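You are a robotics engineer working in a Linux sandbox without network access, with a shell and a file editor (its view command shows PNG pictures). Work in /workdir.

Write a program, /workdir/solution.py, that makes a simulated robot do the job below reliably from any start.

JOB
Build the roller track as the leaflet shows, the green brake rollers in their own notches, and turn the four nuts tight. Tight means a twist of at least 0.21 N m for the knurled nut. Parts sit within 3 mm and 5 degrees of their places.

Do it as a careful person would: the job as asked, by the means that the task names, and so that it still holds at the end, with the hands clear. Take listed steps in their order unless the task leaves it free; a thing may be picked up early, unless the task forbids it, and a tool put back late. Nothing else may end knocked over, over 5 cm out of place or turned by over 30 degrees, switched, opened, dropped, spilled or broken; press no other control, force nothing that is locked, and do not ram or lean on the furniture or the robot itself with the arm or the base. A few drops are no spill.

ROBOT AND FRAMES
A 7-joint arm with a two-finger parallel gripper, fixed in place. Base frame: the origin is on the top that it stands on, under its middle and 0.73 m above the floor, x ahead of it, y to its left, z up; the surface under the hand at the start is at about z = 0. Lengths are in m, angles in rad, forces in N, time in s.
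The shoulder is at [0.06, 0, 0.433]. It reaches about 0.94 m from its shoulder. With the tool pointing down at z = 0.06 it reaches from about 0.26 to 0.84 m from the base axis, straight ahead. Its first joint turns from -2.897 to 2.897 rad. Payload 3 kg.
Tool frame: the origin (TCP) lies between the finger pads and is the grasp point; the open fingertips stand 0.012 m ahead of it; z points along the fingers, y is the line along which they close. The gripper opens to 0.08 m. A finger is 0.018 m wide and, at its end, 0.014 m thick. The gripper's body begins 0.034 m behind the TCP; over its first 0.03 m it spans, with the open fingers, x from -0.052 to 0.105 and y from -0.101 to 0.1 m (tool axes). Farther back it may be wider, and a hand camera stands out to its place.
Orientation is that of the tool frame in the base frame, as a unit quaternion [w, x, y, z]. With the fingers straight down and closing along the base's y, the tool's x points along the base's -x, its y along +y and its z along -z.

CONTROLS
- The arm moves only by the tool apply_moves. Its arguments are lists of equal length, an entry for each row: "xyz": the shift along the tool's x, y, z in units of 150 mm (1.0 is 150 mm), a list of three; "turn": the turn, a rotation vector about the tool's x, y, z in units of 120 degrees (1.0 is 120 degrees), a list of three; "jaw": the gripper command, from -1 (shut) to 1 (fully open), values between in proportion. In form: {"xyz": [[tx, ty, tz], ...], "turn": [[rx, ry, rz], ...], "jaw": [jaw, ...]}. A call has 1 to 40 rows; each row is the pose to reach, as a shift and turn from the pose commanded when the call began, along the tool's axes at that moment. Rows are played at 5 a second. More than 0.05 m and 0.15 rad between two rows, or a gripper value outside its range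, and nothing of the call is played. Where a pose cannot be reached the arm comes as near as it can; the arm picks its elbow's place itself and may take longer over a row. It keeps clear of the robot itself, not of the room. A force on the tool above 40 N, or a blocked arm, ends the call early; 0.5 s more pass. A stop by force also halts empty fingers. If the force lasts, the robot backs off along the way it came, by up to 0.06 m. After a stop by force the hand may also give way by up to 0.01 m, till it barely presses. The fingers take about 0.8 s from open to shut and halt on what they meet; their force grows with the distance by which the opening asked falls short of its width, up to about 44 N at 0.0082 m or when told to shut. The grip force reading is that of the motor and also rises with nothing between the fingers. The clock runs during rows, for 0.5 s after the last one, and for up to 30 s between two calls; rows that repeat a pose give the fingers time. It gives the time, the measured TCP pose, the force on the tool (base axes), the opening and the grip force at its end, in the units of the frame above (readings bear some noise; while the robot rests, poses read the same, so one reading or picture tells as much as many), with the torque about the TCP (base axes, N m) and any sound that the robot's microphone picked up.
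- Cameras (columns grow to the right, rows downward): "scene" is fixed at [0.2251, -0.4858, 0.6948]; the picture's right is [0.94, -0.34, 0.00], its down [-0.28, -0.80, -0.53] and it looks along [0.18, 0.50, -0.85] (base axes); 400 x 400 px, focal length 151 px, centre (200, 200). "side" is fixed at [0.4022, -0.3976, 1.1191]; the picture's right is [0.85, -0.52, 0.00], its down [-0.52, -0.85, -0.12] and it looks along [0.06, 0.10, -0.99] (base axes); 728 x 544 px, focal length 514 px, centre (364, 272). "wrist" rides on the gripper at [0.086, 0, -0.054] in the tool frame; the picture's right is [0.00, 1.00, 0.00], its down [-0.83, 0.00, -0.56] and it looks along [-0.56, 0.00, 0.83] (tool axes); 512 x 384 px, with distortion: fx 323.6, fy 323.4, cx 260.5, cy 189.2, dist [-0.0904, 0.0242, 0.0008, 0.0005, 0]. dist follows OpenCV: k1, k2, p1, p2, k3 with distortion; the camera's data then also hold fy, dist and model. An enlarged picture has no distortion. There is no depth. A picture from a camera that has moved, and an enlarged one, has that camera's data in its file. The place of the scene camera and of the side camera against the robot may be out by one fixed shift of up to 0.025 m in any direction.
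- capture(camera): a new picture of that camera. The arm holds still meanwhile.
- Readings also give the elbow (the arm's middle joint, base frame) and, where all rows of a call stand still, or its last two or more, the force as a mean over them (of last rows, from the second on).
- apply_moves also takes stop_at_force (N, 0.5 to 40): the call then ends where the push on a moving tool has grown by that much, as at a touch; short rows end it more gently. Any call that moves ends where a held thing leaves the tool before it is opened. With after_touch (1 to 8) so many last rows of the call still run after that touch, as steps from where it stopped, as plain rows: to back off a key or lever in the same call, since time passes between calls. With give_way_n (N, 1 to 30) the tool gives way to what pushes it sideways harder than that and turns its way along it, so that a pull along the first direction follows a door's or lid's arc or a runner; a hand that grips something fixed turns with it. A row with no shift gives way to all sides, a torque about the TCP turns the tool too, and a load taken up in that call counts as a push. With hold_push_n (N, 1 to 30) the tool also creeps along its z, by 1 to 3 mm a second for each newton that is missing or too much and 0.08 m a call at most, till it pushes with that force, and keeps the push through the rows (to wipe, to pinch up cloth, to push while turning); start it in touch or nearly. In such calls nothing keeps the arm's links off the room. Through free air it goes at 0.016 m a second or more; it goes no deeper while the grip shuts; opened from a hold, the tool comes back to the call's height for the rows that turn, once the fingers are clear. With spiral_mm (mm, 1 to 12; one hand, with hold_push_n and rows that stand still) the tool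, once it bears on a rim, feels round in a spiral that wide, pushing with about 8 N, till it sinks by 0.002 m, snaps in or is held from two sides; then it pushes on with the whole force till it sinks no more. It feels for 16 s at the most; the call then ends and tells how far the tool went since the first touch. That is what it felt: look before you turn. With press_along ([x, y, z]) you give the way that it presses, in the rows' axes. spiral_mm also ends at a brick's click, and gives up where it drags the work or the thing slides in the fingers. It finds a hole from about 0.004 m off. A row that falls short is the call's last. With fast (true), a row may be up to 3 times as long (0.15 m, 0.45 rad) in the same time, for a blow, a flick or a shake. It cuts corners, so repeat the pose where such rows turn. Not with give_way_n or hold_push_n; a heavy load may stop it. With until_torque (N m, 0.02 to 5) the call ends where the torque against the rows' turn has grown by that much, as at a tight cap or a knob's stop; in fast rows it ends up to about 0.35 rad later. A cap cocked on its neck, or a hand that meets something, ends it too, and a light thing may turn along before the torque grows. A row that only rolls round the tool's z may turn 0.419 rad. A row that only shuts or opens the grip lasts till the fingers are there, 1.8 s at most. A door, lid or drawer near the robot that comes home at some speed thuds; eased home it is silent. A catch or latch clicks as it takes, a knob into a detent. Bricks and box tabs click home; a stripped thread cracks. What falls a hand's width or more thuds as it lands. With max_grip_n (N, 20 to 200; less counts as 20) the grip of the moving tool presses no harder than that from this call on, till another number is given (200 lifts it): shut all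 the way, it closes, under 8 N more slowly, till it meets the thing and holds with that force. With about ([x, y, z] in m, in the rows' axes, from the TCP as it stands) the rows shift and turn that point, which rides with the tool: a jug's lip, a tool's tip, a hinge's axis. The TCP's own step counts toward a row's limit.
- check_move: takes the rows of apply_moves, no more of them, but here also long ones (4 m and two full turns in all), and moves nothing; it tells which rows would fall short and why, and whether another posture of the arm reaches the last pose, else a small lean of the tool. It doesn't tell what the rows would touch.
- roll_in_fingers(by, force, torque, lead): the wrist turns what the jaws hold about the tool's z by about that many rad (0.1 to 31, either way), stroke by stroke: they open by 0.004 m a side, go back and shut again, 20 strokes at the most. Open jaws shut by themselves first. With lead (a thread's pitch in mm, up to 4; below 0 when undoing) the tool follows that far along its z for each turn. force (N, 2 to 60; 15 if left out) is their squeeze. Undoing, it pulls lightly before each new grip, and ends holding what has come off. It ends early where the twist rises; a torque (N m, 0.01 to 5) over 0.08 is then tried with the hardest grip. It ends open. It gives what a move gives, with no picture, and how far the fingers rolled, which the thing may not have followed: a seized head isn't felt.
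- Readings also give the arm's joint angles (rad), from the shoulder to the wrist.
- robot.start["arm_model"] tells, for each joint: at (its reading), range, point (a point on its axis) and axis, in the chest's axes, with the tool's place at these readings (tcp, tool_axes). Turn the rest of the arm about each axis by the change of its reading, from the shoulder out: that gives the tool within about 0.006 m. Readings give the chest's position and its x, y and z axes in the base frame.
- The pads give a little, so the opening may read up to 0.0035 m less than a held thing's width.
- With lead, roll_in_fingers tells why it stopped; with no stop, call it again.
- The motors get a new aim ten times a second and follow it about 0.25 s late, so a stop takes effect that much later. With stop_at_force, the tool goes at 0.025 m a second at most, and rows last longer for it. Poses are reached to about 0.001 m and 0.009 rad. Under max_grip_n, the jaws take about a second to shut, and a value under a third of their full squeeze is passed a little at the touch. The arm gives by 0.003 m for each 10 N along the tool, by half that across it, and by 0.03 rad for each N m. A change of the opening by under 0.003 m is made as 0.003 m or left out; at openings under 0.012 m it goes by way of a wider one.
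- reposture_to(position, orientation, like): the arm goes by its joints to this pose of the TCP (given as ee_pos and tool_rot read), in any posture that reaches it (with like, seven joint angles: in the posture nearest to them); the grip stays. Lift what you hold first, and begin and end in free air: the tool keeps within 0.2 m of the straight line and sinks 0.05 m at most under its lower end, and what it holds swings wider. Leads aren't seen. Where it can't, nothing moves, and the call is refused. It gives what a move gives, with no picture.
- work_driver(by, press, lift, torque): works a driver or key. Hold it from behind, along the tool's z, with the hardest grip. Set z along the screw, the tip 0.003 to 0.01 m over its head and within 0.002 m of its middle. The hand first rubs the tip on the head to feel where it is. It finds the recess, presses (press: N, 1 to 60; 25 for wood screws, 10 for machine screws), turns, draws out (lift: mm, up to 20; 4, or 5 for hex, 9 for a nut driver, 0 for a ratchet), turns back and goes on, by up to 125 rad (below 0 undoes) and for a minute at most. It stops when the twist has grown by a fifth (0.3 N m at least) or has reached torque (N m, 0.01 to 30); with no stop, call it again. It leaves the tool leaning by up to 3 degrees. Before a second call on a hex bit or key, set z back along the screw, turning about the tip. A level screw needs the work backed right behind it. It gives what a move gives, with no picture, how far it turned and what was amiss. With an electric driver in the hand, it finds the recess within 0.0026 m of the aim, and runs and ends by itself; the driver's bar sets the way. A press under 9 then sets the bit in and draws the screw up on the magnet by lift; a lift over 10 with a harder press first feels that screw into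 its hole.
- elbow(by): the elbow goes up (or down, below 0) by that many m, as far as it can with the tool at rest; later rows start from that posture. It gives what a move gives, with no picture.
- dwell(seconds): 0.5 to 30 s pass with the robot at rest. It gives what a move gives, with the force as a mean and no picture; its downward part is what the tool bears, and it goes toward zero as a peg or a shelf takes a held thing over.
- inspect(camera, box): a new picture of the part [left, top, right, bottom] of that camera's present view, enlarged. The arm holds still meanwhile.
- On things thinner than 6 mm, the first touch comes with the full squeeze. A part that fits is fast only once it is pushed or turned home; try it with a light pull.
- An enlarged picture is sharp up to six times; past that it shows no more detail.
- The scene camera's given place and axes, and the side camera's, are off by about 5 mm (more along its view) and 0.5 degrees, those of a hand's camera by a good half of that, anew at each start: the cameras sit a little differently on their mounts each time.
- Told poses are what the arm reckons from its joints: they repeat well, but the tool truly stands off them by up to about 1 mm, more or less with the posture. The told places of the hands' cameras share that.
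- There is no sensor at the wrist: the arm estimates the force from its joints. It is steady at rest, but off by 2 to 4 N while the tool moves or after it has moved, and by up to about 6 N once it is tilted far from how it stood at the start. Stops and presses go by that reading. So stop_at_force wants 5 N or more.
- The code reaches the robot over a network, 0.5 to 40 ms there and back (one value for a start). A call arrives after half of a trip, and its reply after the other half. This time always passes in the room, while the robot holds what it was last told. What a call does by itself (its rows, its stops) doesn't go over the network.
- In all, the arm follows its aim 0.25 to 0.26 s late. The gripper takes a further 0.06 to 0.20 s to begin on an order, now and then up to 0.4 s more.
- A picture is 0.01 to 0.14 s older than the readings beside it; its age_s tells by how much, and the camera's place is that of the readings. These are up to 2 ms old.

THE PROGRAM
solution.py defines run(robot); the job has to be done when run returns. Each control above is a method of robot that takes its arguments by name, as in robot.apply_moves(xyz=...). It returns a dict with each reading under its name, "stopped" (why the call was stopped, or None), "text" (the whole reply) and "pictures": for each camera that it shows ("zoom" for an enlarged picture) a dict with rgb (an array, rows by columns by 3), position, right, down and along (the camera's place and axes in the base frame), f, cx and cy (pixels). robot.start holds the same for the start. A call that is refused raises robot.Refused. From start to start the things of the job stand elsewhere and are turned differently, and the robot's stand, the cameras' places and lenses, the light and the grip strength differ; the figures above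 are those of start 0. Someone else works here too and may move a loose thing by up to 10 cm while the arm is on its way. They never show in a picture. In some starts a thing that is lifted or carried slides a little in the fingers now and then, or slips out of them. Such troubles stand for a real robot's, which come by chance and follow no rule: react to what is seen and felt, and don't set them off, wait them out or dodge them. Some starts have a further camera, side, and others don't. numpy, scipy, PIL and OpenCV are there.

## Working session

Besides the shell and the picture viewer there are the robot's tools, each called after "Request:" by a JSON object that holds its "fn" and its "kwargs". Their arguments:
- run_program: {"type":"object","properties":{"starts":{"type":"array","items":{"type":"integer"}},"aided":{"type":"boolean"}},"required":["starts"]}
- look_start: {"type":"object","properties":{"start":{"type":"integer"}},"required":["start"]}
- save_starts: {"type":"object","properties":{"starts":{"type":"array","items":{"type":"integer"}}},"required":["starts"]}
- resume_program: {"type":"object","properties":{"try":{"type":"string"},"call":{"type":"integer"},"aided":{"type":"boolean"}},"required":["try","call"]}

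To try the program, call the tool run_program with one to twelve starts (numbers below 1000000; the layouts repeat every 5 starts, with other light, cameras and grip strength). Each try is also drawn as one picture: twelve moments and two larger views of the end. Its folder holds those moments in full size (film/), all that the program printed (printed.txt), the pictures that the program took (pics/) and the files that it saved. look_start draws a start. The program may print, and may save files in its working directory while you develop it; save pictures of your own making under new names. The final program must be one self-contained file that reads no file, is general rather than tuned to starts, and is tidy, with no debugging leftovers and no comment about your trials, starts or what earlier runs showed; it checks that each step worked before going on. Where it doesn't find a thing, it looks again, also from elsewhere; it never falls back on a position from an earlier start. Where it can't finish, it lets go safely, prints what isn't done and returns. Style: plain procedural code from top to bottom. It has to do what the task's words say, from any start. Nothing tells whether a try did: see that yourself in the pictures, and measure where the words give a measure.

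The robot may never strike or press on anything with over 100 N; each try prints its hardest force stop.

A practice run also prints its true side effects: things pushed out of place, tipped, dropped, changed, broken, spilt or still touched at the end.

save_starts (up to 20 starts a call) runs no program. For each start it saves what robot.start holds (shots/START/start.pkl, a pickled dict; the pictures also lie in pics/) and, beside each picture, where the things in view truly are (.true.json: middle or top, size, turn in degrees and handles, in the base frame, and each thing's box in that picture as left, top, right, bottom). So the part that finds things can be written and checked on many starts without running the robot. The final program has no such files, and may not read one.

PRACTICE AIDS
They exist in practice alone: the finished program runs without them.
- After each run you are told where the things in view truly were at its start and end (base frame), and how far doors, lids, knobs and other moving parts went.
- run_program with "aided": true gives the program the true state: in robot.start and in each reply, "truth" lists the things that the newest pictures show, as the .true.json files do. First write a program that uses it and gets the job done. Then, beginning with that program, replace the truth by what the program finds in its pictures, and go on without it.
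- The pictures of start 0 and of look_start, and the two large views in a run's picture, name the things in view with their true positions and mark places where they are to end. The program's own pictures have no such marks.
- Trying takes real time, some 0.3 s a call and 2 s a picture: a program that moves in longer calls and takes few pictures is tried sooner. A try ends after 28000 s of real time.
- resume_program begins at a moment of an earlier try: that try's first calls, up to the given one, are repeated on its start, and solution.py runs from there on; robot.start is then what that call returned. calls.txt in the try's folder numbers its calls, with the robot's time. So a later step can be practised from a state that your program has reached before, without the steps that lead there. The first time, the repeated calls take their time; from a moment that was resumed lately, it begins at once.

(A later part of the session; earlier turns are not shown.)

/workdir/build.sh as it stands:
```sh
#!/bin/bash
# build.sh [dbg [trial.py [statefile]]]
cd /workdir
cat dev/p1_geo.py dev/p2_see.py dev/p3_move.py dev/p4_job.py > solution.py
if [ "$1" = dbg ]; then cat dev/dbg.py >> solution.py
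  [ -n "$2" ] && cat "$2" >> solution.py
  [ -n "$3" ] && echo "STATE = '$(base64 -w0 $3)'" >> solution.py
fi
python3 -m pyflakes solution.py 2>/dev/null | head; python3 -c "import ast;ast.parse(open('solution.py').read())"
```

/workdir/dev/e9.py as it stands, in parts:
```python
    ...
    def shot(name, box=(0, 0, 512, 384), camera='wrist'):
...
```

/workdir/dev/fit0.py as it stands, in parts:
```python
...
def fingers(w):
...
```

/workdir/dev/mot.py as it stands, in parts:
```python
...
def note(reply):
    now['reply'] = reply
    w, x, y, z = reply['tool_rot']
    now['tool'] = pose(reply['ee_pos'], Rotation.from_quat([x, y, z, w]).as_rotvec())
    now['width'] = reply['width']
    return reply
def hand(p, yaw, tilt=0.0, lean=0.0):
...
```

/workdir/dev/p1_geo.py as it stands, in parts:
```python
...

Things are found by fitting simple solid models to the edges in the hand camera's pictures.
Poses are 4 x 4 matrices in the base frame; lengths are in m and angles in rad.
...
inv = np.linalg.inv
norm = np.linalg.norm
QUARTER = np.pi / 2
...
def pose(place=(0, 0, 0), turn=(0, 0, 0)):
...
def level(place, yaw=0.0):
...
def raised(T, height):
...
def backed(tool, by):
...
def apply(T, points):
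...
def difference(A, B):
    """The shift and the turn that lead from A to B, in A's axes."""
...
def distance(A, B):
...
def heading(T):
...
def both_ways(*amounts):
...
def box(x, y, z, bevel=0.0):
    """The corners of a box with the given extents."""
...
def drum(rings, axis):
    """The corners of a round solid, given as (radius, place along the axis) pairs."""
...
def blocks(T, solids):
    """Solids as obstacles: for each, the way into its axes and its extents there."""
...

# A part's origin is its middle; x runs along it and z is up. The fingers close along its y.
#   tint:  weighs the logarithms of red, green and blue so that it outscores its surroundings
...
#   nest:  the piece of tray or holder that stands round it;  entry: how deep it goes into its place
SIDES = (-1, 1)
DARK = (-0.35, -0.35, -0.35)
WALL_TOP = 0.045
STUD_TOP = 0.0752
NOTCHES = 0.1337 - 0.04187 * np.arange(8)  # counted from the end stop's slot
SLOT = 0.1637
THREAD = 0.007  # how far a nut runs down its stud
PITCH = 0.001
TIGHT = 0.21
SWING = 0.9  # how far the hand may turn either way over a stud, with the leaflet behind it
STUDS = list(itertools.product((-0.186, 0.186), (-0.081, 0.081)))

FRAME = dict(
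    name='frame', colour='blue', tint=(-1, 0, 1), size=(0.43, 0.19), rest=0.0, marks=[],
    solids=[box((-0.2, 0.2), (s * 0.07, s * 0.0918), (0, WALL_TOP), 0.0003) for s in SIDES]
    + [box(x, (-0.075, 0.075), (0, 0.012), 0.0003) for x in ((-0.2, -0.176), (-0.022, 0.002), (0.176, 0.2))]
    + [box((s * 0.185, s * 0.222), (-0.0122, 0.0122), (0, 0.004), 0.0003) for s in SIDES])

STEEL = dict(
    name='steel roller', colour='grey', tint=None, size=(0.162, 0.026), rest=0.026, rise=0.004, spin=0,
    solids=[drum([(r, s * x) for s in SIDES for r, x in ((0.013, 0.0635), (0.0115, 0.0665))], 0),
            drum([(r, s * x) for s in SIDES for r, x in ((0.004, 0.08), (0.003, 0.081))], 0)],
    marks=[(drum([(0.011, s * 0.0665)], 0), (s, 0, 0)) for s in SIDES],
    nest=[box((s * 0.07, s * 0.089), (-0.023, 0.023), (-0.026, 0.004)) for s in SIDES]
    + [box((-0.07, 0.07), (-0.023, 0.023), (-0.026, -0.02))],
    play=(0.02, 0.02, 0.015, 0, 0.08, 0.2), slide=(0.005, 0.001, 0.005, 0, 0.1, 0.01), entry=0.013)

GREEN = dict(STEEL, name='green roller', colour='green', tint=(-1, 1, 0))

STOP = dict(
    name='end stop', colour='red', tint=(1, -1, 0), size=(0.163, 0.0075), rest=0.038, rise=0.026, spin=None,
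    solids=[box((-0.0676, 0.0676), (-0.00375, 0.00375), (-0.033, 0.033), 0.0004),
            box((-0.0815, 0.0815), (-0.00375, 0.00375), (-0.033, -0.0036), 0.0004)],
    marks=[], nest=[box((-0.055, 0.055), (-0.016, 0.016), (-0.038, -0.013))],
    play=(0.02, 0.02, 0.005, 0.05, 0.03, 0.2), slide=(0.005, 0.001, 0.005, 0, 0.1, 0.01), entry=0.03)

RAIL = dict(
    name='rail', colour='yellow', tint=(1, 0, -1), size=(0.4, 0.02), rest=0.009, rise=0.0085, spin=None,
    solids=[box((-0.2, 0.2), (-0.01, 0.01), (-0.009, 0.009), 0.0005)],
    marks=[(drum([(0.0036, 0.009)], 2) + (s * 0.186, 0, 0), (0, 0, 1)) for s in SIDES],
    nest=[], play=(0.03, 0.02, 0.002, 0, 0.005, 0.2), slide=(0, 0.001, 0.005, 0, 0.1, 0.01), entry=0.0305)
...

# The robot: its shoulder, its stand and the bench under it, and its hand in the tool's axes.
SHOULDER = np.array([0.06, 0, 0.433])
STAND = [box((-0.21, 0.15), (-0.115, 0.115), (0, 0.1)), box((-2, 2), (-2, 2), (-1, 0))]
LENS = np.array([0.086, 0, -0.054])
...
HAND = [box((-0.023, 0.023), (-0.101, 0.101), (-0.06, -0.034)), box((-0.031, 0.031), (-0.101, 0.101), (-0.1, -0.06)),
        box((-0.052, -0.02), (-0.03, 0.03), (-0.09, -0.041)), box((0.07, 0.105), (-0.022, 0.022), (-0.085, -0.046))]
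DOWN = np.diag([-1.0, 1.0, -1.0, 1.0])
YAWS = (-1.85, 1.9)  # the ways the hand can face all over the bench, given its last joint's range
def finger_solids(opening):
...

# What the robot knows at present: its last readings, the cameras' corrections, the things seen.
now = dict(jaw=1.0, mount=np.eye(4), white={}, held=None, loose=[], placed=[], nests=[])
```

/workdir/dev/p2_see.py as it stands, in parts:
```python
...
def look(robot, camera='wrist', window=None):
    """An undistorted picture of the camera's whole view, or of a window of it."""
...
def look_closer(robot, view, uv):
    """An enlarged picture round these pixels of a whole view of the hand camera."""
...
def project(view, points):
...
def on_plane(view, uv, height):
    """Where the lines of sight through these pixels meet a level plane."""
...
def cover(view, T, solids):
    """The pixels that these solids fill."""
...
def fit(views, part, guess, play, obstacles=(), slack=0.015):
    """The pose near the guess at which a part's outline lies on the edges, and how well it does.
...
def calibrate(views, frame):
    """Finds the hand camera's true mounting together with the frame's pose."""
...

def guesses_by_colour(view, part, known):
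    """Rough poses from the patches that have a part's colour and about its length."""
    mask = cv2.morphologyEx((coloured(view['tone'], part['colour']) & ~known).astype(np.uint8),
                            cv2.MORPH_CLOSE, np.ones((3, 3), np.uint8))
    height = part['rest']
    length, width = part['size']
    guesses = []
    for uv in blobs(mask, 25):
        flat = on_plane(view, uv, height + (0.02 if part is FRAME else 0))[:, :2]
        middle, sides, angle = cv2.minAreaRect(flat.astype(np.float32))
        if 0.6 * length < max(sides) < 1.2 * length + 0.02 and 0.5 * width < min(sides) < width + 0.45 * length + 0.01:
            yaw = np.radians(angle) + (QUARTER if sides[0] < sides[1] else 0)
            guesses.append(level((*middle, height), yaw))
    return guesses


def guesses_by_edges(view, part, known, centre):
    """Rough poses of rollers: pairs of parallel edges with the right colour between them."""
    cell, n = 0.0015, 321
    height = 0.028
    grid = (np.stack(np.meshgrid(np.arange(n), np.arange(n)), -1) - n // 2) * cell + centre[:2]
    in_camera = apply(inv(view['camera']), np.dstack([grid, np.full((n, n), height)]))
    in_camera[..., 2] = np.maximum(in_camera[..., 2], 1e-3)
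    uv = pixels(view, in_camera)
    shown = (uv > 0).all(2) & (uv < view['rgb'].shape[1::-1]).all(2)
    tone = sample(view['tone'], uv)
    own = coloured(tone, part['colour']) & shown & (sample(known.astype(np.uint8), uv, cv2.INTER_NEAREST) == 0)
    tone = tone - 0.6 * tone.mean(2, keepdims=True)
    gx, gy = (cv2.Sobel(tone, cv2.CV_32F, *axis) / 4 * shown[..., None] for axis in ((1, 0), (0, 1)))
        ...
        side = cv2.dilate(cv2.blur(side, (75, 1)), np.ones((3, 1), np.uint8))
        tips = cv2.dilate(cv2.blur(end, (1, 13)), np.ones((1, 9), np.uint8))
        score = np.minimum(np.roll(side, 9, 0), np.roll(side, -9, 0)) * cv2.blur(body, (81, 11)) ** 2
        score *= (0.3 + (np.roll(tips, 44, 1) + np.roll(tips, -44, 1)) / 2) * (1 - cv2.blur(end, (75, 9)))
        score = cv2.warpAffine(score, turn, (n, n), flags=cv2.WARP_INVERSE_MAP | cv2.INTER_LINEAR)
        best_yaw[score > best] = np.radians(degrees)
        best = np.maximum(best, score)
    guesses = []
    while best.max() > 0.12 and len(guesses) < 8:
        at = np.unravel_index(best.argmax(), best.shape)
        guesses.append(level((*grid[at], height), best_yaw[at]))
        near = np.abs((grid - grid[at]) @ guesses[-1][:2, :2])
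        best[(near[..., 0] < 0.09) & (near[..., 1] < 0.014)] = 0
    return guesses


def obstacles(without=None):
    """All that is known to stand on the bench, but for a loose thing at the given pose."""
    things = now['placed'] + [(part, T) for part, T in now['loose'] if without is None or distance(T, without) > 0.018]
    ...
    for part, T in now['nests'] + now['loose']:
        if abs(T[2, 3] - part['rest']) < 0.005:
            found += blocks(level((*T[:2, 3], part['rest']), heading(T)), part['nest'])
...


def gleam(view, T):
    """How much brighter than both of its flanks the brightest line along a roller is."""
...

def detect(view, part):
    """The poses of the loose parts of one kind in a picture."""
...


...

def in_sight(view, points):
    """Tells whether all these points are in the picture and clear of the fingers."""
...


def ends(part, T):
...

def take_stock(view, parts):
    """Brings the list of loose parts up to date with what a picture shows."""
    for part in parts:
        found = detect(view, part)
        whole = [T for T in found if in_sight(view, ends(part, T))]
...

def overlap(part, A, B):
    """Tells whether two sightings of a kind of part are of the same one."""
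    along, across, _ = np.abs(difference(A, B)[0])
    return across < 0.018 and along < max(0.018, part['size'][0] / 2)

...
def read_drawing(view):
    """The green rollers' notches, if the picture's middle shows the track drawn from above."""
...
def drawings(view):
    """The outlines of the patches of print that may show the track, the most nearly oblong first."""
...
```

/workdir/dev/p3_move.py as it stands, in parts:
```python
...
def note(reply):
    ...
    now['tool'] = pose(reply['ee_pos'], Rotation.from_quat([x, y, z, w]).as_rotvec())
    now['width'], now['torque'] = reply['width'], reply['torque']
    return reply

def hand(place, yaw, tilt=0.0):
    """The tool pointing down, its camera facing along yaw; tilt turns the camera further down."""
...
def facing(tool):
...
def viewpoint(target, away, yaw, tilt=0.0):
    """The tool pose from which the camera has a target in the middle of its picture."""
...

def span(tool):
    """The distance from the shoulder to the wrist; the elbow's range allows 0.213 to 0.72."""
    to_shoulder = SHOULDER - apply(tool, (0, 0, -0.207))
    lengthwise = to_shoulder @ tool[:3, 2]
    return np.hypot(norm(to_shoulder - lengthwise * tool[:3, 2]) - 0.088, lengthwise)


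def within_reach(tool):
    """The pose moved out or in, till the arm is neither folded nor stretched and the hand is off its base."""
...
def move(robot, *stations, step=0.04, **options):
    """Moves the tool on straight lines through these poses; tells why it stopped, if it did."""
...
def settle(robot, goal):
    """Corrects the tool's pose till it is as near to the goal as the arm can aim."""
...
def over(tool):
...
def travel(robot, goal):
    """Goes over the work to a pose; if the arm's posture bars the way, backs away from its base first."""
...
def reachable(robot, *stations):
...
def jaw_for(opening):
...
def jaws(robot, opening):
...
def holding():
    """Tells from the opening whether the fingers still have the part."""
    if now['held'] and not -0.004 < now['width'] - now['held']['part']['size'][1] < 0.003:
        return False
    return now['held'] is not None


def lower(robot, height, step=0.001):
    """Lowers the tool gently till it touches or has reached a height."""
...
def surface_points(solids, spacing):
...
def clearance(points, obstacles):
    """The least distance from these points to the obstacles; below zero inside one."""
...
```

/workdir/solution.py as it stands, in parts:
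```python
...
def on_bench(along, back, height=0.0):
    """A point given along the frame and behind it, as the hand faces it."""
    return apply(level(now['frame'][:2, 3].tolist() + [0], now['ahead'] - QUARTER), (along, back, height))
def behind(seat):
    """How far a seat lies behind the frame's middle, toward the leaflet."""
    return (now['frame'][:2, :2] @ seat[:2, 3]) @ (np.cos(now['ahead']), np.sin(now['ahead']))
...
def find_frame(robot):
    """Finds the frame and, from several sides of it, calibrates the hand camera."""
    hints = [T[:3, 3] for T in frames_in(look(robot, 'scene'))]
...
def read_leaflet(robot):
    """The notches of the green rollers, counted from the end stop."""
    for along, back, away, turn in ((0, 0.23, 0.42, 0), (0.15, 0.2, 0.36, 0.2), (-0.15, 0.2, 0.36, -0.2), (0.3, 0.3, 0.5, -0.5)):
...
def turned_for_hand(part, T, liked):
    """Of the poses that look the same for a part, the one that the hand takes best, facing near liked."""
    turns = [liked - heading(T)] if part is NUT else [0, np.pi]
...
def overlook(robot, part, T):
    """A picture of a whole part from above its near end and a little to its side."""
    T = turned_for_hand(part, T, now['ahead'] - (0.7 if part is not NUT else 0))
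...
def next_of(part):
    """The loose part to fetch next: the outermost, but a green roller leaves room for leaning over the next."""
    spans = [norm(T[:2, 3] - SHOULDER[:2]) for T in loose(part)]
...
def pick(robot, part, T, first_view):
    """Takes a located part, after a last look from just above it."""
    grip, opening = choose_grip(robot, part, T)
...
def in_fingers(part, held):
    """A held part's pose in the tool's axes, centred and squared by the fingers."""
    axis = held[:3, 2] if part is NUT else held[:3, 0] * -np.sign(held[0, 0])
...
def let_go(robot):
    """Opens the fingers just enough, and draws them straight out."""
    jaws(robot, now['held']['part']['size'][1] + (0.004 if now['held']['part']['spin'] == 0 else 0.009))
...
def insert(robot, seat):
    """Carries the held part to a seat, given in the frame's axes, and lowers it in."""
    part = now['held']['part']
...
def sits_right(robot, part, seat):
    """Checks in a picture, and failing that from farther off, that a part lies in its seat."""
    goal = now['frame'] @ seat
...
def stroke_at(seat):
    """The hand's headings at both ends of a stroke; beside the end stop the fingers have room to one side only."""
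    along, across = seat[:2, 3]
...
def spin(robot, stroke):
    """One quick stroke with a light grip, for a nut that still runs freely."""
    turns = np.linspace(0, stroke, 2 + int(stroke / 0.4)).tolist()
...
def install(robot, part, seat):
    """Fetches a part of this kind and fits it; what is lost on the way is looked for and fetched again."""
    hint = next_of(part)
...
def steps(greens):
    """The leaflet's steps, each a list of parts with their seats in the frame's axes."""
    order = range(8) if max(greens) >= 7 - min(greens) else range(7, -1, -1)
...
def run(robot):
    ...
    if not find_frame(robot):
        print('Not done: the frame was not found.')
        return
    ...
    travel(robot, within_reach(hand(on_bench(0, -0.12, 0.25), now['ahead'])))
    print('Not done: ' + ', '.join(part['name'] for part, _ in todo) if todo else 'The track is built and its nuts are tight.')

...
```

```bash
cd /workdir; mkdir -p dev/old4 && cp dev/p?_*.py dev/old4/ && python3 - <<'E'
import re
def sub(path, pairs):
    s=open(path).read()
    for a,b in pairs:
        assert s.count(a)==1,(path,a,s.count(a))
        s=s.replace(a,b)
    open(path,'w').write(s)

# ---- p1
s=open('dev/p1_geo.py').read()
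a=s.index("# A part's origin is its middle"); b=s.index("# The robot: its shoulder")
s=s[:a]+'''SIDES = (-1, 1)
DARK = (-0.35, -0.35, -0.35)
WALL_TOP = 0.045
STUD_TOP = 0.0752
STUDS = list(itertools.product((-0.186, 0.186), (-0.081, 0.081)))
NOTCHES = 0.1337 - 0.04187 * np.arange(8)  # counted from the end stop's slot
SLOT = 0.1637
THREAD = 0.007  # how far a nut runs down its stud
PITCH = 0.001
TIGHT = 0.21
SWING = 0.9  # how far the hand may turn either way over a stud, with the leaflet behind it

# A part's origin is its middle; x runs along it and z is up. The fingers close along its y.
#   tint:    weighs the logarithms of red, green and blue so that it outscores its surroundings
#   marks:   dark discs on it (holes, bearings), each with the way it faces
#   nest:    the piece of tray or holder that stands round it
#   rest:    the height of its middle as it is laid out
#   heights: the heights at which it may lie after a fall, and lies: the ways it may then be turned
#   rise:    where it is held, above its middle
#   entry:   how deep it goes into its seat, and drop: from how high above that it may be let go
#   play, stray, slide: how far a guess at its pose may be out: as laid out, after a fall, in the fingers
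FRAME = dict(
    name='frame', colour='blue', tint=(-1, 0, 1), size=(0.43, 0.19), marks=[],
    solids=[box((-0.2, 0.2), (s * 0.07, s * 0.0918), (0, WALL_TOP), 0.0003) for s in SIDES]
    + [box(x, (-0.075, 0.075), (0, 0.012), 0.0003) for x in ((-0.2, -0.176), (-0.022, 0.002), (0.176, 0.2))]
    + [box((s * 0.185, s * 0.222), (-0.0122, 0.0122), (0, 0.004), 0.0003) for s in SIDES])

STEEL = dict(
    name='steel roller', colour='grey', tint=None, size=(0.162, 0.026),
    solids=[drum([(r, s * x) for s in SIDES for r, x in ((0.013, 0.0635), (0.0115, 0.0665))], 0),
            drum([(r, s * x) for s in SIDES for r, x in ((0.004, 0.08), (0.003, 0.081))], 0)],
    marks=[(drum([(0.011, s * 0.0665)], 0), (s, 0, 0)) for s in SIDES],
    nest=[box((s * 0.07, s * 0.089), (-0.023, 0.023), (-0.026, 0.004)) for s in SIDES]
    + [box((-0.07, 0.07), (-0.023, 0.023), (-0.026, -0.02))],
    rest=0.026, heights=(0.013, 0.05), lies=[pose()], rise=0.004, entry=0.013, drop=0.004,
    play=(0.02, 0.02, 0.0045, 0, 0.025, 0.2), stray=(0.02, 0.02, 0.015, 0, 0.15, 0.2),
    slide=(0.005, 0.001, 0.005, 0, 0.1, 0.01))

GREEN = dict(STEEL, name='green roller', colour='green')

STOP = dict(
    name='end stop', colour='red', tint=(1, -1, 0), size=(0.163, 0.0075), marks=[],
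    solids=[box((-0.0676, 0.0676), (-0.00375, 0.00375), (-0.033, 0.033), 0.0004),
            box((-0.0815, 0.0815), (-0.00375, 0.00375), (-0.033, -0.0036), 0.0004)],
    nest=[box((-0.055, 0.055), (-0.016, 0.016), (-0.038, -0.013))],
    rest=0.038, heights=(0.06,), lies=[pose(turn=(0, pitch, 0)) for pitch in both_ways(0.2)],
    rise=0.026, entry=0.03, drop=0.015,
    play=(0.02, 0.02, 0.0015, 0.05, 0.01, 0.2), stray=(0.02, 0.02, 0.015, 0.1, 0.15, 0.2),
    slide=(0.005, 0.001, 0.005, 0, 0.1, 0.01))

RAIL = dict(
    name='rail', colour='yellow', tint=(1, 0, -1), size=(0.4, 0.02), nest=[],
    solids=[box((-0.2, 0.2), (-0.01, 0.01), (-0.009, 0.009), 0.0005)],
    marks=[(drum([(0.0036, 0.009)], 2) + (s * 0.186, 0, 0), (0, 0, 1)) for s in SIDES],
    rest=0.009, heights=(0.032, 0.056), lies=[pose(turn=(0, pitch, 0)) for pitch in both_ways(0.1)],
    rise=0.0085, entry=0.0305, drop=0.004,
    play=(0.03, 0.02, 0.0006, 0, 0.0015, 0.2), stray=(0.03, 0.02, 0.015, 0.03, 0.1, 0.2),
    slide=(0, 0.001, 0.005, 0, 0.1, 0.01))

NUT = dict(
    name='nut', colour='yellow', tint=(1, 0, -1), size=(0.028, 0.028), nest=[],
    solids=[drum([(0.0125, -0.0041), (0.0131, -0.0033), (0.0131, 0.0075), (0.0124, 0.0087)], 2),
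            drum([(0.0091, -0.0083), (0.0091, 0)], 2)],
    marks=[(drum([(0.0033, 0.0087)], 2), (0, 0, 1)), (drum([(0.0033, -0.0083)], 2), (0, 0, -1))],
    rest=0.0087, heights=(0.011, 0.04, 0.07),
    lies=[pose(), pose(turn=(0, np.pi, 0))] + [level((0, 0, 0), k * np.pi / 4) @ pose(turn=(0, QUARTER, 0)) for k in range(8)],
    rise=0.007, entry=0.006, drop=0.003,
    play=(0.02, 0.02, 0.0006, 0, 0, 0), stray=(0.01, 0.01, 0.01, 0.15, 0.15, 0),
    slide=(0.001, 0.001, 0.004, 0, 0.05, 0))

'''+s[b:]
s=s.replace('''STAND = [box((-0.21, 0.15), (-0.115, 0.115), (0, 0.1)), box((-2, 2), (-2, 2), (-1, 0))]''',
'''STAND = [box((-0.21, 0.15), (-0.115, 0.115), (0, 0.1)), box((-0.22, 0.161), (-0.126, 0.126), (0.06, 0.105)),
         box((-2, 2), (-2, 2), (-1, 0))]''')
s=s.replace('''# What the robot knows at present''','''def is_roller(part):
    return part is STEEL or part is GREEN


# What the robot knows at present''')
open('dev/p1_geo.py','w').write(s)

# ---- p2
s=open('dev/p2_see.py').read()
a=s.index("def detect(view, part):"); b=s.index("def in_sight(view")
s=s[:a]+'''def detect(view, part, astray):
    """The poses of the loose parts of one kind in a picture; astray ones may lie anyhow and on other things."""
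    known = cover(view, now['tool'], finger_solids(now['width']))
    for other, T in now['placed']:
        if not (astray and is_roller(part)):
            known |= cover(view, T, other['solids'])
    known = cv2.dilate(known, np.ones((5, 5), np.uint8)) > 0
    guess = guesses_by_edges if is_roller(part) else guesses_by_colour
    fits = [fit([view], part, T, part['play'], obstacles(T), 0.008) for T in guess(view, part, known, part['rest'])]
    for height in part['heights'] if astray else []:
        for T, lie in itertools.product(guess(view, part, known, height), part['lies']):
            T, agreement = fit([view], part, T @ lie, part['stray'], obstacles(T), 0.008)
            fits.append((T, agreement - 0.1))
    found = []
    for T, agreement in sorted(fits, key=lambda pair: -pair[1]):
        like = agreement > 0.5 and 0 < T[2, 3] < 0.1 and (part is not STEEL or gleam(view, T) > 0.28)
        if like and not any(in_line(view, T, U) for U in found):
            found.append(T)
    return [T for T in found if all(distance(T, U) > 0.015 for _, U in now['placed'])]


def in_line(view, A, B):
    """Tells whether two poses lie on one line of sight."""
    a, b = project(view, [A[:3, 3], B[:3, 3]])
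    return norm(a - b) < 0.016 * view['f'] / distance(A, view['camera'])


def fit_resting(view, part, T):
    """Like fit, for a part that seems to lie level in its tray or on the bench; None if it doesn't."""
    for height in (part['rest'], -part['solids'][0][:, 2].min()):
        if abs(T[2, 3] - height) < 0.004 and abs(T[2, 0]) < 0.04 and T[2, 2] > 0.99:
            play = np.multiply(part['play'], (1, 1, 0, 1, 0, 1))
            return fit([view], part, level((*T[:2, 3], height), heading(T)), play, obstacles(T), 0.006)
    return None


'''+s[b:]
open('dev/p2_see.py','w').write(s)
sub('dev/p2_see.py',[
("def guesses_by_colour(view, part, known):","def guesses_by_colour(view, part, known, height):"),
("    height = part['rest']\n    length, width","    length, width"),
("on_plane(view, uv, height + (0.02 if part is FRAME else 0))[:, :2]","on_plane(view, uv, height)[:, :2]"),
("def guesses_by_edges(view, part, known, centre):","def guesses_by_edges(view, part, known, height):"),
("    height = 0.028\n","    centre = on_plane(view, view['centre'][None], height)[0]\n"),
("len(guesses) < 8:","len(guesses) < 12:"),
("def take_stock(view, parts):","def take_stock(view, parts, astray=False):"),
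("found = detect(view, part)","found = detect(view, part, astray)"),
("    along, across, _ = np.abs(difference(A, B)[0])\n","    along, across, _ = np.abs(difference(level(A[:3, 3], heading(A)), B)[0])\n"),
("if abs(T[2, 3] - part['rest']) < 0.005:","if abs(T[2, 3] - part['rest']) < 0.005:"),
])

# ---- p3
sub('dev/p3_move.py',[
("    now['width'], now['torque'] = reply['width'], reply['torque']\n","    now['width'] = reply['width']\n"),
('''def span(tool):
    """The distance from the shoulder to the wrist; the elbow's range allows 0.213 to 0.72."""
    to_shoulder = SHOULDER - apply(tool, (0, 0, -0.207))
    lengthwise = to_shoulder @ tool[:3, 2]
    return np.hypot(norm(to_shoulder - lengthwise * tool[:3, 2]) - 0.088, lengthwise)
''','''def from_wrist(tool):
    """How far the shoulder lies from the wrist joint: across the tool's axis, and back along it."""
    x, y, z = apply(inv(tool), SHOULDER)
    return np.hypot(x, y) - 0.088, -z - 0.207


def span(tool):
    """The distance from the shoulder to the wrist; the elbow's range allows 0.213 to 0.72."""
    return np.hypot(*from_wrist(tool))


def strain(tool):
    """Grows as a pose, or the way down to it, nears the ends of the elbow's and the wrist's ranges."""
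    bend = np.arctan2(*from_wrist(tool))
    return 20 * max(0.0, 0.232 - span(backed(tool, 0.035))) + 8 * max(0.0, 0.76 - bend)
'''),
('''    if now['held'] and not -0.004 < now['width'] - now['held']['part']['size'][1] < 0.003:
        return False
    return now['held'] is not None
''','''    return now['held'] is not None and -0.004 < now['width'] - now['held']['part']['size'][1] < 0.003
'''),
])
E
cat > dev/p4_job.py <<'E'


# ---------------------------------------------------------------- finding things

# Views of the bench: the point looked at (along the frame and behind it), the distance and the tilt.
NEAR_VIEWS = [(0.33, -0.07, 0.4, 0.45), (0, -0.05, 0.45, 0.45), (-0.37, -0.1, 0.33, 0)]
FAR_VIEWS = [(-0.37, -0.3, 0.42, 0.45), (0, -0.35, 0.42, 0.45), (0.25, -0.28, 0.4, 0.45), (0, 0.05, 0.3, 0.2)]


def on_bench(along, back, height=0.0):
    """A point given along the frame and behind it, as the hand faces it."""
    return apply(level(now['frame'][:2, 3].tolist() + [0], now['ahead'] - QUARTER), (along, back, height))


def behind(seat):
    """How far a seat lies behind the frame's middle, toward the leaflet."""
    return (now['frame'][:2, :2] @ seat[:2, 3]) @ (np.cos(now['ahead']), np.sin(now['ahead']))


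def look_at(robot, target, away, yaw, tilt=0.0):
    travel(robot, within_reach(viewpoint(target, away, yaw, tilt)))
    return look(robot)


def frames_in(view):
    return [raised(T, -0.02) for T in guesses_by_colour(view, FRAME, np.zeros(view['rgb'].shape[:2], bool), 0.02)]


def find_frame(robot):
    """Finds the frame and, from several sides of it, calibrates the hand camera."""
    hints = [T[:3, 3] for T in frames_in(look(robot, 'scene'))]
    sweep = [np.array([np.cos(a), np.sin(a), 0]) * 0.55 for a in (-0.4, -1.0, 0.2, 0.8)]
    sides = ((0.08, 0.3, -2.3, 0.3), (-0.05, 0.24, -QUARTER, 0), (0.1, 0.22, 0, 0), (-0.11, 0.22, 0, 0))
    for place in hints + sweep:
        tool = within_reach(viewpoint(place, 0.45, QUARTER, 0.45))
        move(robot, *[raised(T, max(0.0, 0.38 - T[2, 3])) for T in (now['tool'], tool)])
        views = [look(robot)]
        for rough in frames_in(views[0]):
            now['frame'], agreement = fit(views[:1], FRAME, rough, (0.03, 0.03, 0.01, 0, 0, 0.1))
            if agreement < 0.5:
                continue
            now['ahead'] = heading(now['frame']) % np.pi - QUARTER
            now['ahead'] += np.pi if now['ahead'] < YAWS[1] - np.pi else 0
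            for along, away, turn, tilt in sides:
                views.append(look_at(robot, on_bench(along, 0, 0.03), away, now['ahead'] + turn, tilt))
            flips = [level((*now['frame'][:2, 3], 0), heading(now['frame']) + turn) for turn in (0, np.pi)]
            best = max(flips, key=lambda T: calibrate(views, T)[1])
            now['frame'], agreement = calibrate(views, best)
            if agreement > 0.8:
                return True
            now['mount'] = np.eye(4)
            break
    return False


def read_leaflet(robot):
    """The notches of the green rollers, counted from the end stop."""
    for along, back, away, turn in ((0, 0.23, 0.42, 0), (0.15, 0.2, 0.36, 0.2), (-0.15, 0.2, 0.36, -0.2), (0.3, 0.3, 0.5, -0.5)):
        view = look_at(robot, on_bench(along, back, 0.12), away, now['ahead'] + turn)
        for uv in drawings(view)[:4]:
            notches = read_drawing(look_closer(robot, view, uv))
            if notches:
                return notches
    return None


def survey(robot):
    """Looks over the bench for the loose parts."""
    for along, back, away, tilt in NEAR_VIEWS:
        take_stock(look_at(robot, on_bench(along, back), away, now['ahead'], tilt), [STEEL, GREEN, STOP, RAIL, NUT])


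def loose(part):
    return [T for kind, T in now['loose'] if kind is part]


def forget(part, T):
    now['loose'] = [(kind, U) for kind, U in now['loose'] if kind is not part or not overlap(part, T, U)]


def next_of(part):
    """The loose part to fetch next: the outermost, but a green roller leaves room for leaning over the next."""
    spans = [norm(T[:2, 3] - SHOULDER[:2]) for T in loose(part)]
    return loose(part)[int(np.argmin(spans) if part is GREEN else np.argmax(spans))] if spans else None


def newly_seen(view, part, hint, astray):
    """Of the parts of a kind that a picture shows and that were not known, the nearest to the hint."""
    known = loose(part)
    take_stock(view, [part], astray)
    new = [T for T in loose(part) if not any(overlap(part, T, U) for U in known)]
    return min(new, key=lambda T: distance(T, hint)) if new else None


def search(robot, part, hint):
    """Looks for a missing part round the hint, then all over the bench; failing that, gives another of its kind."""
    views = [(hint[:3, 3] * (1, 1, 0), 0.33, now['ahead'] + turn, 0) for turn in (0, -1.2)]
    views += [(on_bench(along, back), away, now['ahead'], tilt) for along, back, away, tilt in NEAR_VIEWS + FAR_VIEWS]
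    for view in views:
        found = newly_seen(look_at(robot, *view), part, hint, astray=True)
        if found is not None:
            return found
    return next_of(part)


def turned_for_hand(part, T, liked):
    """Of the poses that look the same for a part, the one that the hand takes best, facing near liked."""
    turns = [liked - heading(T)] if part is NUT else [0, np.pi]
    options = [T @ level((0, 0, 0), turn) for turn in turns]
    return min(options, key=lambda U: abs(heading(U) - liked) + (0 if YAWS[0] < heading(U) < YAWS[1] else 9))


def overlook(robot, part, T):
    """A picture of a whole part from above its near end and a little to its side."""
    T = turned_for_hand(part, level(T[:3, 3], heading(T)), now['ahead'] - (0 if part is NUT else 0.7))
    toward = np.sign(apply(inv(T), now['frame'][:3, 3])[1])
    side = -0.05 * toward if part is RAIL else 0.09 * toward if part is STOP else -0.04 * np.sign(apply(inv(T), SHOULDER)[1])
    eye = apply(T, (-part['size'][0] / 2 - 0.045, side, max(0.18, 0.6 * part['size'][0])))
    travel(robot, within_reach(hand(eye - apply(hand((0, 0, 0), heading(T)), LENS), heading(T))))
    return look(robot)


def locate(robot, part, hint, astray):
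    """The pose of a loose part near the hint, or else wherever one is found, and a close picture of it."""
    if hint is None:
        hint = search(robot, part, now['frame'])
    for _ in range(8):
        if hint is None:
            break
        view = overlook(robot, part, hint)
        forget(part, hint)
        found = newly_seen(view, part, hint, astray)
        if found is None and not astray:
            found = newly_seen(view, part, hint, astray=True)
        if found is None:
            hint, astray = search(robot, part, hint), True
        elif distance(found, hint) < 0.025 and in_sight(view, ends(part, found)):
            return found, view
        else:
            hint = found
    return None, None


# ---------------------------------------------------------------- picking up and setting down

def in_fingers(part, held):
    """A held part's pose in the tool's axes, centred and squared by the fingers."""
    axis = held[:3, 2] if part is NUT else held[:3, 0] * -np.sign(held[0, 0])
    pitch = np.arctan2(-axis[0], -axis[2]) if part is NUT else np.arctan2(axis[2], -axis[0])
    return pose(held[:3, 3] * (1, 0, 1)) @ DOWN @ pose(turn=(0, pitch, 0))


def upright_tilt(held):
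    """The hand's tilt that brings a held nut as near to upright as it can, and the nut's tilt then."""
    pitch = np.arctan2(-held[0, 2], -held[2, 2])
    tilt = np.clip(-pitch, -0.5, 0.8)
    return tilt, abs(pitch + tilt)


def grips(part, T):
    """The ways to take a part, each as its cost, the tool's pose and the opening."""
    base, turns, leans, tilts, shifts, lifts = T, (0, np.pi), [0], [0], [0], [0]
    if is_roller(part):
        leans, tilts = both_ways(0.12, 0.25, 0.38, 0.46, 0.54), both_ways(0.12, 0.2, 0.28)
    elif part is RAIL:
        shifts, lifts = both_ways(0.02, 0.036, 0.05, 0.07), (0, 0.003)
    elif part is NUT:
        base, tilts = level(T[:3, 3], np.arctan2(T[1, 2], T[0, 2])), both_ways(0.15, 0.3, 0.4, 0.5) + [0.6, 0.7, 0.8]
        turns = np.arange(32) * np.pi / 16 if abs(T[2, 2]) > 0.95 else turns
    for turn, lean, tilt, shift, lift in itertools.product(turns, leans, tilts, shifts, lifts):
        tool = base @ level((shift, 0, lift + 0.003 * abs(tilt)), turn) @ pose(turn=(lean, tilt, 0)) @ raised(DOWN, part['rise'])
        cost = abs(lean) + 2 * abs(tilt) + 3 * abs(shift) + 20 * lift + 0.05 * abs(facing(tool) - now['ahead'] + 0.4)
        if part is NUT:
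            cost += 6 * upright_tilt(inv(tool) @ T)[1]
        for spare, extra in ((0.012, 0), (0.007, 0.03), (0.004, 0.1)):
            yield cost + extra, tool, part['size'][1] + spare


def room_for(tool, opening, around):
    """How far the hand stays from these obstacles."""
    near = [block for block in around if clearance(tool[None, :3, 3], [block]) < 0.15]
    body = clearance(apply(tool, surface_points(HAND, 0.012)), near) - 0.002
    return min(body, clearance(apply(tool, surface_points(finger_solids(opening), 0.008)), near))


def handiest(robot, options, around):
    """Of (cost, tool's pose, opening) options, the best that keeps the hand off the obstacles and can be reached."""
    around = around + blocks(np.eye(4), STAND)
    ranked = []
    for cost, tool, opening in options:
        room = room_for(tool, opening, around) if YAWS[0] < facing(tool) < YAWS[1] else -1
        if room > -0.003:
            ranked.append((cost + strain(tool) + 60 * max(0.0, 0.002 - room), tool, opening))
    refused = []
    for _, tool, opening in sorted(ranked, key=lambda option: option[0]):
        if len(refused) < 100 and not any(tool is other for other in refused):
            if reachable(robot, backed(tool, 0.035), tool):
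                return tool, opening
            refused.append(tool)
    return None, None


def pick(robot, part, expected, first_view):
    """Takes a located part, after a last look from just above it."""
    goal, opening = handiest(robot, grips(part, expected), obstacles(expected))
    if goal is None or not travel(robot, backed(goal, 0.035)):
        return False
    view = look(robot)
    T, agreement = (fit_resting(view, part, expected)
                    or fit([first_view, view], part, expected, part['stray'], obstacles(expected), 0.006))
    if agreement < (0.35 if distance(T, expected) < 0.004 else 0.6):
        return False
    goal = pose(T[:3, 3] - expected[:3, 3]) @ goal if part is NUT else T @ inv(expected) @ goal
    jaws(robot, opening)
    settle(robot, backed(goal, 0.03))
    move(robot, goal, step=0.004, stop_at_force=9)
    if distance(now['tool'], goal) < 0.004:
        jaws(robot, 0)
        now['held'] = dict(part=part, pose=in_fingers(part, inv(now['tool']) @ T), origin=T)
        if holding():
            now['nests'].append((part, T))
            forget(part, expected)
            move(robot, raised(now['tool'], 0.012), backed(raised(now['tool'], 0.012), 0.02))
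            return True
        now['held'] = None
        jaws(robot, max(opening, now['width'] + 0.006))
    move(robot, backed(now['tool'], 0.035))
    return False


def let_go(robot):
    """Opens the fingers just enough, and draws them straight out."""
    part = now['held']['part']
    jaws(robot, part['size'][1] + (0.004 if is_roller(part) else 0.009))
    now['held'] = None
    move(robot, backed(now['tool'], 0.03), step=0.015)
    jaws(robot, 0.08)


def resting_places():
    """The ways to stand the held nut on the bench where the rails have lain, as upright as can be."""
    held = now['held']['pose']
    tilt = upright_tilt(held)[0]
    for rail in [T for part, T in now['nests'] if part is RAIL and T[2, 3] < 0.02]:
        for along, turn in itertools.product(both_ways(0.06, 0.12), np.arange(8) * np.pi / 4):
            tool = hand(apply(rail, (along, 0, 0)), heading(rail) + turn, tilt)
            lowest = apply(tool @ held, np.vstack(NUT['solids']))[:, 2].min()
            cost = abs(np.sin(turn)) + abs(norm(tool[:2, 3]) - 0.55) + 0.1 * abs(facing(tool))
            yield cost, raised(tool, -lowest), 0.04


def set_down(robot):
    """Sets the held part down where it can be gripped anew, and tells where that is."""
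    held = now['held']
    goal = handiest(robot, resting_places(), obstacles())[0] if held['part'] is NUT else None
    if goal is None:
        goal = turned_for_hand(held['part'], held['origin'], facing(now['tool'])) @ inv(held['pose'])
    above = raised(goal, held['part']['entry'] + 0.01)
    if travel(robot, above) and holding() and settle(robot, above):
        lower(robot, goal[2, 3] - 0.003, step=0.002)
    place = now['tool'] @ held['pose']
    let_go(robot)
    return level((*place[:2, 3], held['part']['rest']), heading(place))


# ---------------------------------------------------------------- putting in

def see_held(view):
    """Measures how the held part has slid or swung in the fingers."""
    part = now['held']['part']
    expected = now['tool'] @ now['held']['pose']
    guesses = [raised(expected, -sunk) @ pose(turn=(0, pitch, 0)) for sunk in (0, 0.01) for pitch in both_ways(0.15)]
    fits = [fit([view], part, guess, part['slide'], slack=0.008) for guess in guesses]
    T, agreement = max(fits, key=lambda pair: pair[1] + 0.1 * (pair is fits[0]))
    shift, turn = difference(expected, T)
    if agreement > 0.5 and (part is RAIL or norm(shift) > 0.002 or norm(turn) > 0.04):
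        now['held']['pose'] = inv(now['tool']) @ T


def aim(view, seat):
    """The tool's pose that puts the held part into its seat, by a picture of both."""
    see_held(view)
    held = now['held']
    in_front = obstacles()[len(FRAME['solids']):] + blocks(now['tool'] @ held['pose'], held['part']['solids'])
    frame, agreement = fit([view], FRAME, now['frame'], (0.0002, 0.0002, 0, 0, 0, 0.0003), in_front, 0.002)
    return (frame if agreement > 0.6 else now['frame']) @ seat @ inv(held['pose'])


def feel_in(robot, part, height):
    """Presses lightly and feels round for the seat; a rail with one end on its stud swings about that end."""
    press = dict(hold_push_n=12, press_along=(-now['tool'][2, :3]).tolist())
    if part is not RAIL or now['tool'][2, 3] > height + 0.025:
        move(robot, now['tool'], now['tool'], spiral_mm=3 if part is RAIL else 6, **press)
    if part is RAIL and holding() and now['tool'][2, 3] > height + part['drop']:
        see_held(look(robot))
        holes = apply(now['tool'] @ now['held']['pose'], [mark.mean(0) for mark, _ in part['marks']])
        pivot = holes[holes[:, 2].argmin()]
        turns = np.repeat([1, 2, 1, 0, -1, -2, -1, 0], 3) * 0.009
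        move(robot, *[level(pivot, turn) @ pose(-pivot) @ now['tool'] for turn in turns], **press)


def insert(robot, seat):
    """Carries the held part to a seat, given in the frame's axes, and lowers it in."""
    part = now['held']['part']
    liked = now['ahead'] - (QUARTER if part is RAIL else 0)
    seat = inv(now['frame']) @ turned_for_hand(part, now['frame'] @ seat, liked)
    for _ in range(3 if part is RAIL else 2):
        if not travel(robot, within_reach(over(now['frame'] @ seat @ inv(now['held']['pose'])))) or not holding():
            return False
        goal = aim(look(robot), seat)
        above = raised(goal, part['entry'] + 0.004)
        move(robot, above, step=0.02)
        if holding() and settle(robot, above):
            lower(robot, goal[2, 3] - 0.004)
            if holding() and now['tool'][2, 3] > goal[2, 3] + part['drop']:
                feel_in(robot, part, goal[2, 3])
            off = now['tool'][:3, 3] - goal[:3, 3]
            square = part is NUT or abs(facing(now['tool']) - facing(goal)) < 0.025
            if holding() and -0.003 < off[2] < part['drop'] and norm(off[:2]) < 0.006 and square:
                return True
        if not holding():
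            return False
        if move(robot, raised(now['tool'], above[2, 3] - now['tool'][2, 3]), step=0.004, stop_at_force=20) and part is NUT:
            return holding()
    return False


def sits_right(robot, part, seat):
    """Checks in a picture, and failing that from farther off, that a part lies in its seat."""
    goal = now['frame'] @ seat
    play = (0.0005, 0.0005, 0.005, 0, 0, 0) if part is NUT else (0 if part is RAIL else 0.003, 0.003, 0.003, 0, 0.03, 0.03)
    others = [block for block in obstacles() if part is not NUT or clearance(goal[None, :3, 3], [block]) > 0]
    for afar in (part is STOP, True):
        view = overlook(robot, part, goal) if afar else look(robot)
        T, agreement = fit([view], dict(part, tint=None) if part is NUT else part, goal, play, others, 0.003)
        shift, turn = difference(goal, T)
        if agreement > 0.5 and np.abs(shift).max() < (0.0025 if part is NUT else 0.004) and norm(turn) < 0.05:
            return True
    return False


def stroke_at(seat):
    """The hand's headings at both ends of a stroke; beside the end stop the fingers have room to one side only."""
    along, across = seat[:2, 3]
    if along < 0:
        return now['ahead'] + SWING, now['ahead'] - SWING
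    middle = now['ahead'] - np.sign(across) * (SWING / 2 + 0.05)
    return middle + SWING / 2, middle - SWING / 2


def spin(robot, stroke):
    """One quick stroke with a light grip, for a nut that still runs freely."""
    turns = np.linspace(0, stroke, 2 + int(stroke / 0.4)).tolist()
    rows = [(turn, 0.023) for turn in turns + turns[-1:]] + [(turn, 0.036) for turn in turns[::-1] + turns[:1]]
    note(robot.apply_moves(xyz=[[0, 0, 0]] * len(rows), jaw=[jaw_for(opening) for _, opening in rows],
                           turn=[[0, 0, turn / np.radians(120)] for turn, _ in rows]))


def tighten(robot, seat):
    """Runs a nut down its stud till the twist has twice risen past what is asked, then turns it with the full grip.

    Tells whether the fingers found a nut there, and whether the twist was felt.
    """
    first, last = stroke_at(seat)
    start = hand(apply(now['frame'] @ seat, (0, 0, 0.008)), first)
    now['held'] = None
    jaws(robot, 0.036)
    felt = 0
    for turned in np.arange(0, 80, first - last):
        move(robot, start)
        if distance(now['tool'], start) > 0.002:
            settle(robot, start)
        if felt == 2 or distance(now['tool'], start) > 0.004:
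            continue
        if turned < 0.77 * 2 * np.pi * THREAD / PITCH:
            spin(robot, first - last)
            continue
        reply = note(robot.roll_in_fingers(by=first - last, force=20, torque=1.1 * TIGHT, lead=1000 * PITCH))
        felt += 'twist' in (reply['stopped'] or '')
        if felt == 2 or now['width'] < 0.02:
            break
    move(robot, start)
    settle(robot, start)
    jaws(robot, 0)
    there = now['width'] > 0.02
    if there:
        move(robot, *[now['tool'] @ pose(turn=(0, 0, turn)) for turn in np.linspace(0.04, 0.4, 10)])
    jaws(robot, 0.036)
    move(robot, raised(now['tool'], 0.03), step=0.015)
    jaws(robot, 0.08)
    return there, felt == 2


def install(robot, part, seat):
    """Fetches a part of this kind and fits it; what is lost on the way is looked for and fetched again."""
    goal = now['frame'] @ seat
    hint = next_of(part)
    for attempt in range(12):
        jaws(robot, 0.08)
        hint, view = locate(robot, part, hint, astray=attempt > 0)
        if hint is None:
            return False
        if not pick(robot, part, hint, view):
            continue
        steep = part is NUT and now['held']['pose'][2, 2] > -0.98
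        if steep or not insert(robot, raised(seat, THREAD if part is NUT else 0)):
            hint = set_down(robot) if holding() else level((*now['tool'][:2, 3], part['rest']), facing(now['tool']))
            now['held'] = None
            continue
        hint = goal
        if part is NUT:
            there, tight = tighten(robot, seat)
            if there:
                seated = sits_right(robot, part, seat)
                now['placed'].append((part, goal))
                return tight and seated
        else:
            let_go(robot)
            if sits_right(robot, part, seat):
                now['placed'].append((part, goal))
                return True
    return False


# ---------------------------------------------------------------- the job

def steps(greens):
    """The leaflet's steps, each a list of parts with their seats in the frame's axes."""
    order = range(8) if max(greens) >= 7 - min(greens) else range(7, -1, -1)
    rollers = [(GREEN if k in greens else STEEL, level((NOTCHES[k], 0, 0.036), QUARTER)) for k in order]
    stop = [(STOP, level((SLOT, 0, 0.049), QUARTER))]
    rails = [(RAIL, level((0, s * 0.081, WALL_TOP + 0.009))) for s in SIDES]
    rails.sort(key=lambda rail: -behind(rail[1]))
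    nuts = [(NUT, level((x, y, 0.071))) for x, y in STUDS]
    return [rollers + stop, rails, nuts]


def build(robot):
    """Does the job, and tells what is left undone."""
    if not find_frame(robot):
        return ['everything, as the frame was not found']
    greens = read_leaflet(robot)
    if greens is None:
        return ['everything, as the leaflet could not be read']
    survey(robot)
    undone = []
    for step in steps(greens):
        blocked = bool(undone)
        undone += [part['name'] for part, seat in step if blocked or not install(robot, part, seat)]
    travel(robot, within_reach(hand(on_bench(0, -0.12, 0.25), now['ahead'])))
    return undone


def run(robot):
    note(robot.start)
    now['shapes'] = {camera: shot['rgb'].shape[:2] for camera, shot in robot.start['pictures'].items()}
    try:
        undone = build(robot)
    except robot.Refused as refusal:
        undone = [f'all that follows a refused call ({refusal})']
        if holding():
            set_down(robot)
    print('Not done: ' + ', '.join(undone) if undone else 'The track is built and its nuts are tight.')
E
./build.sh
```

```text
(no output)
```

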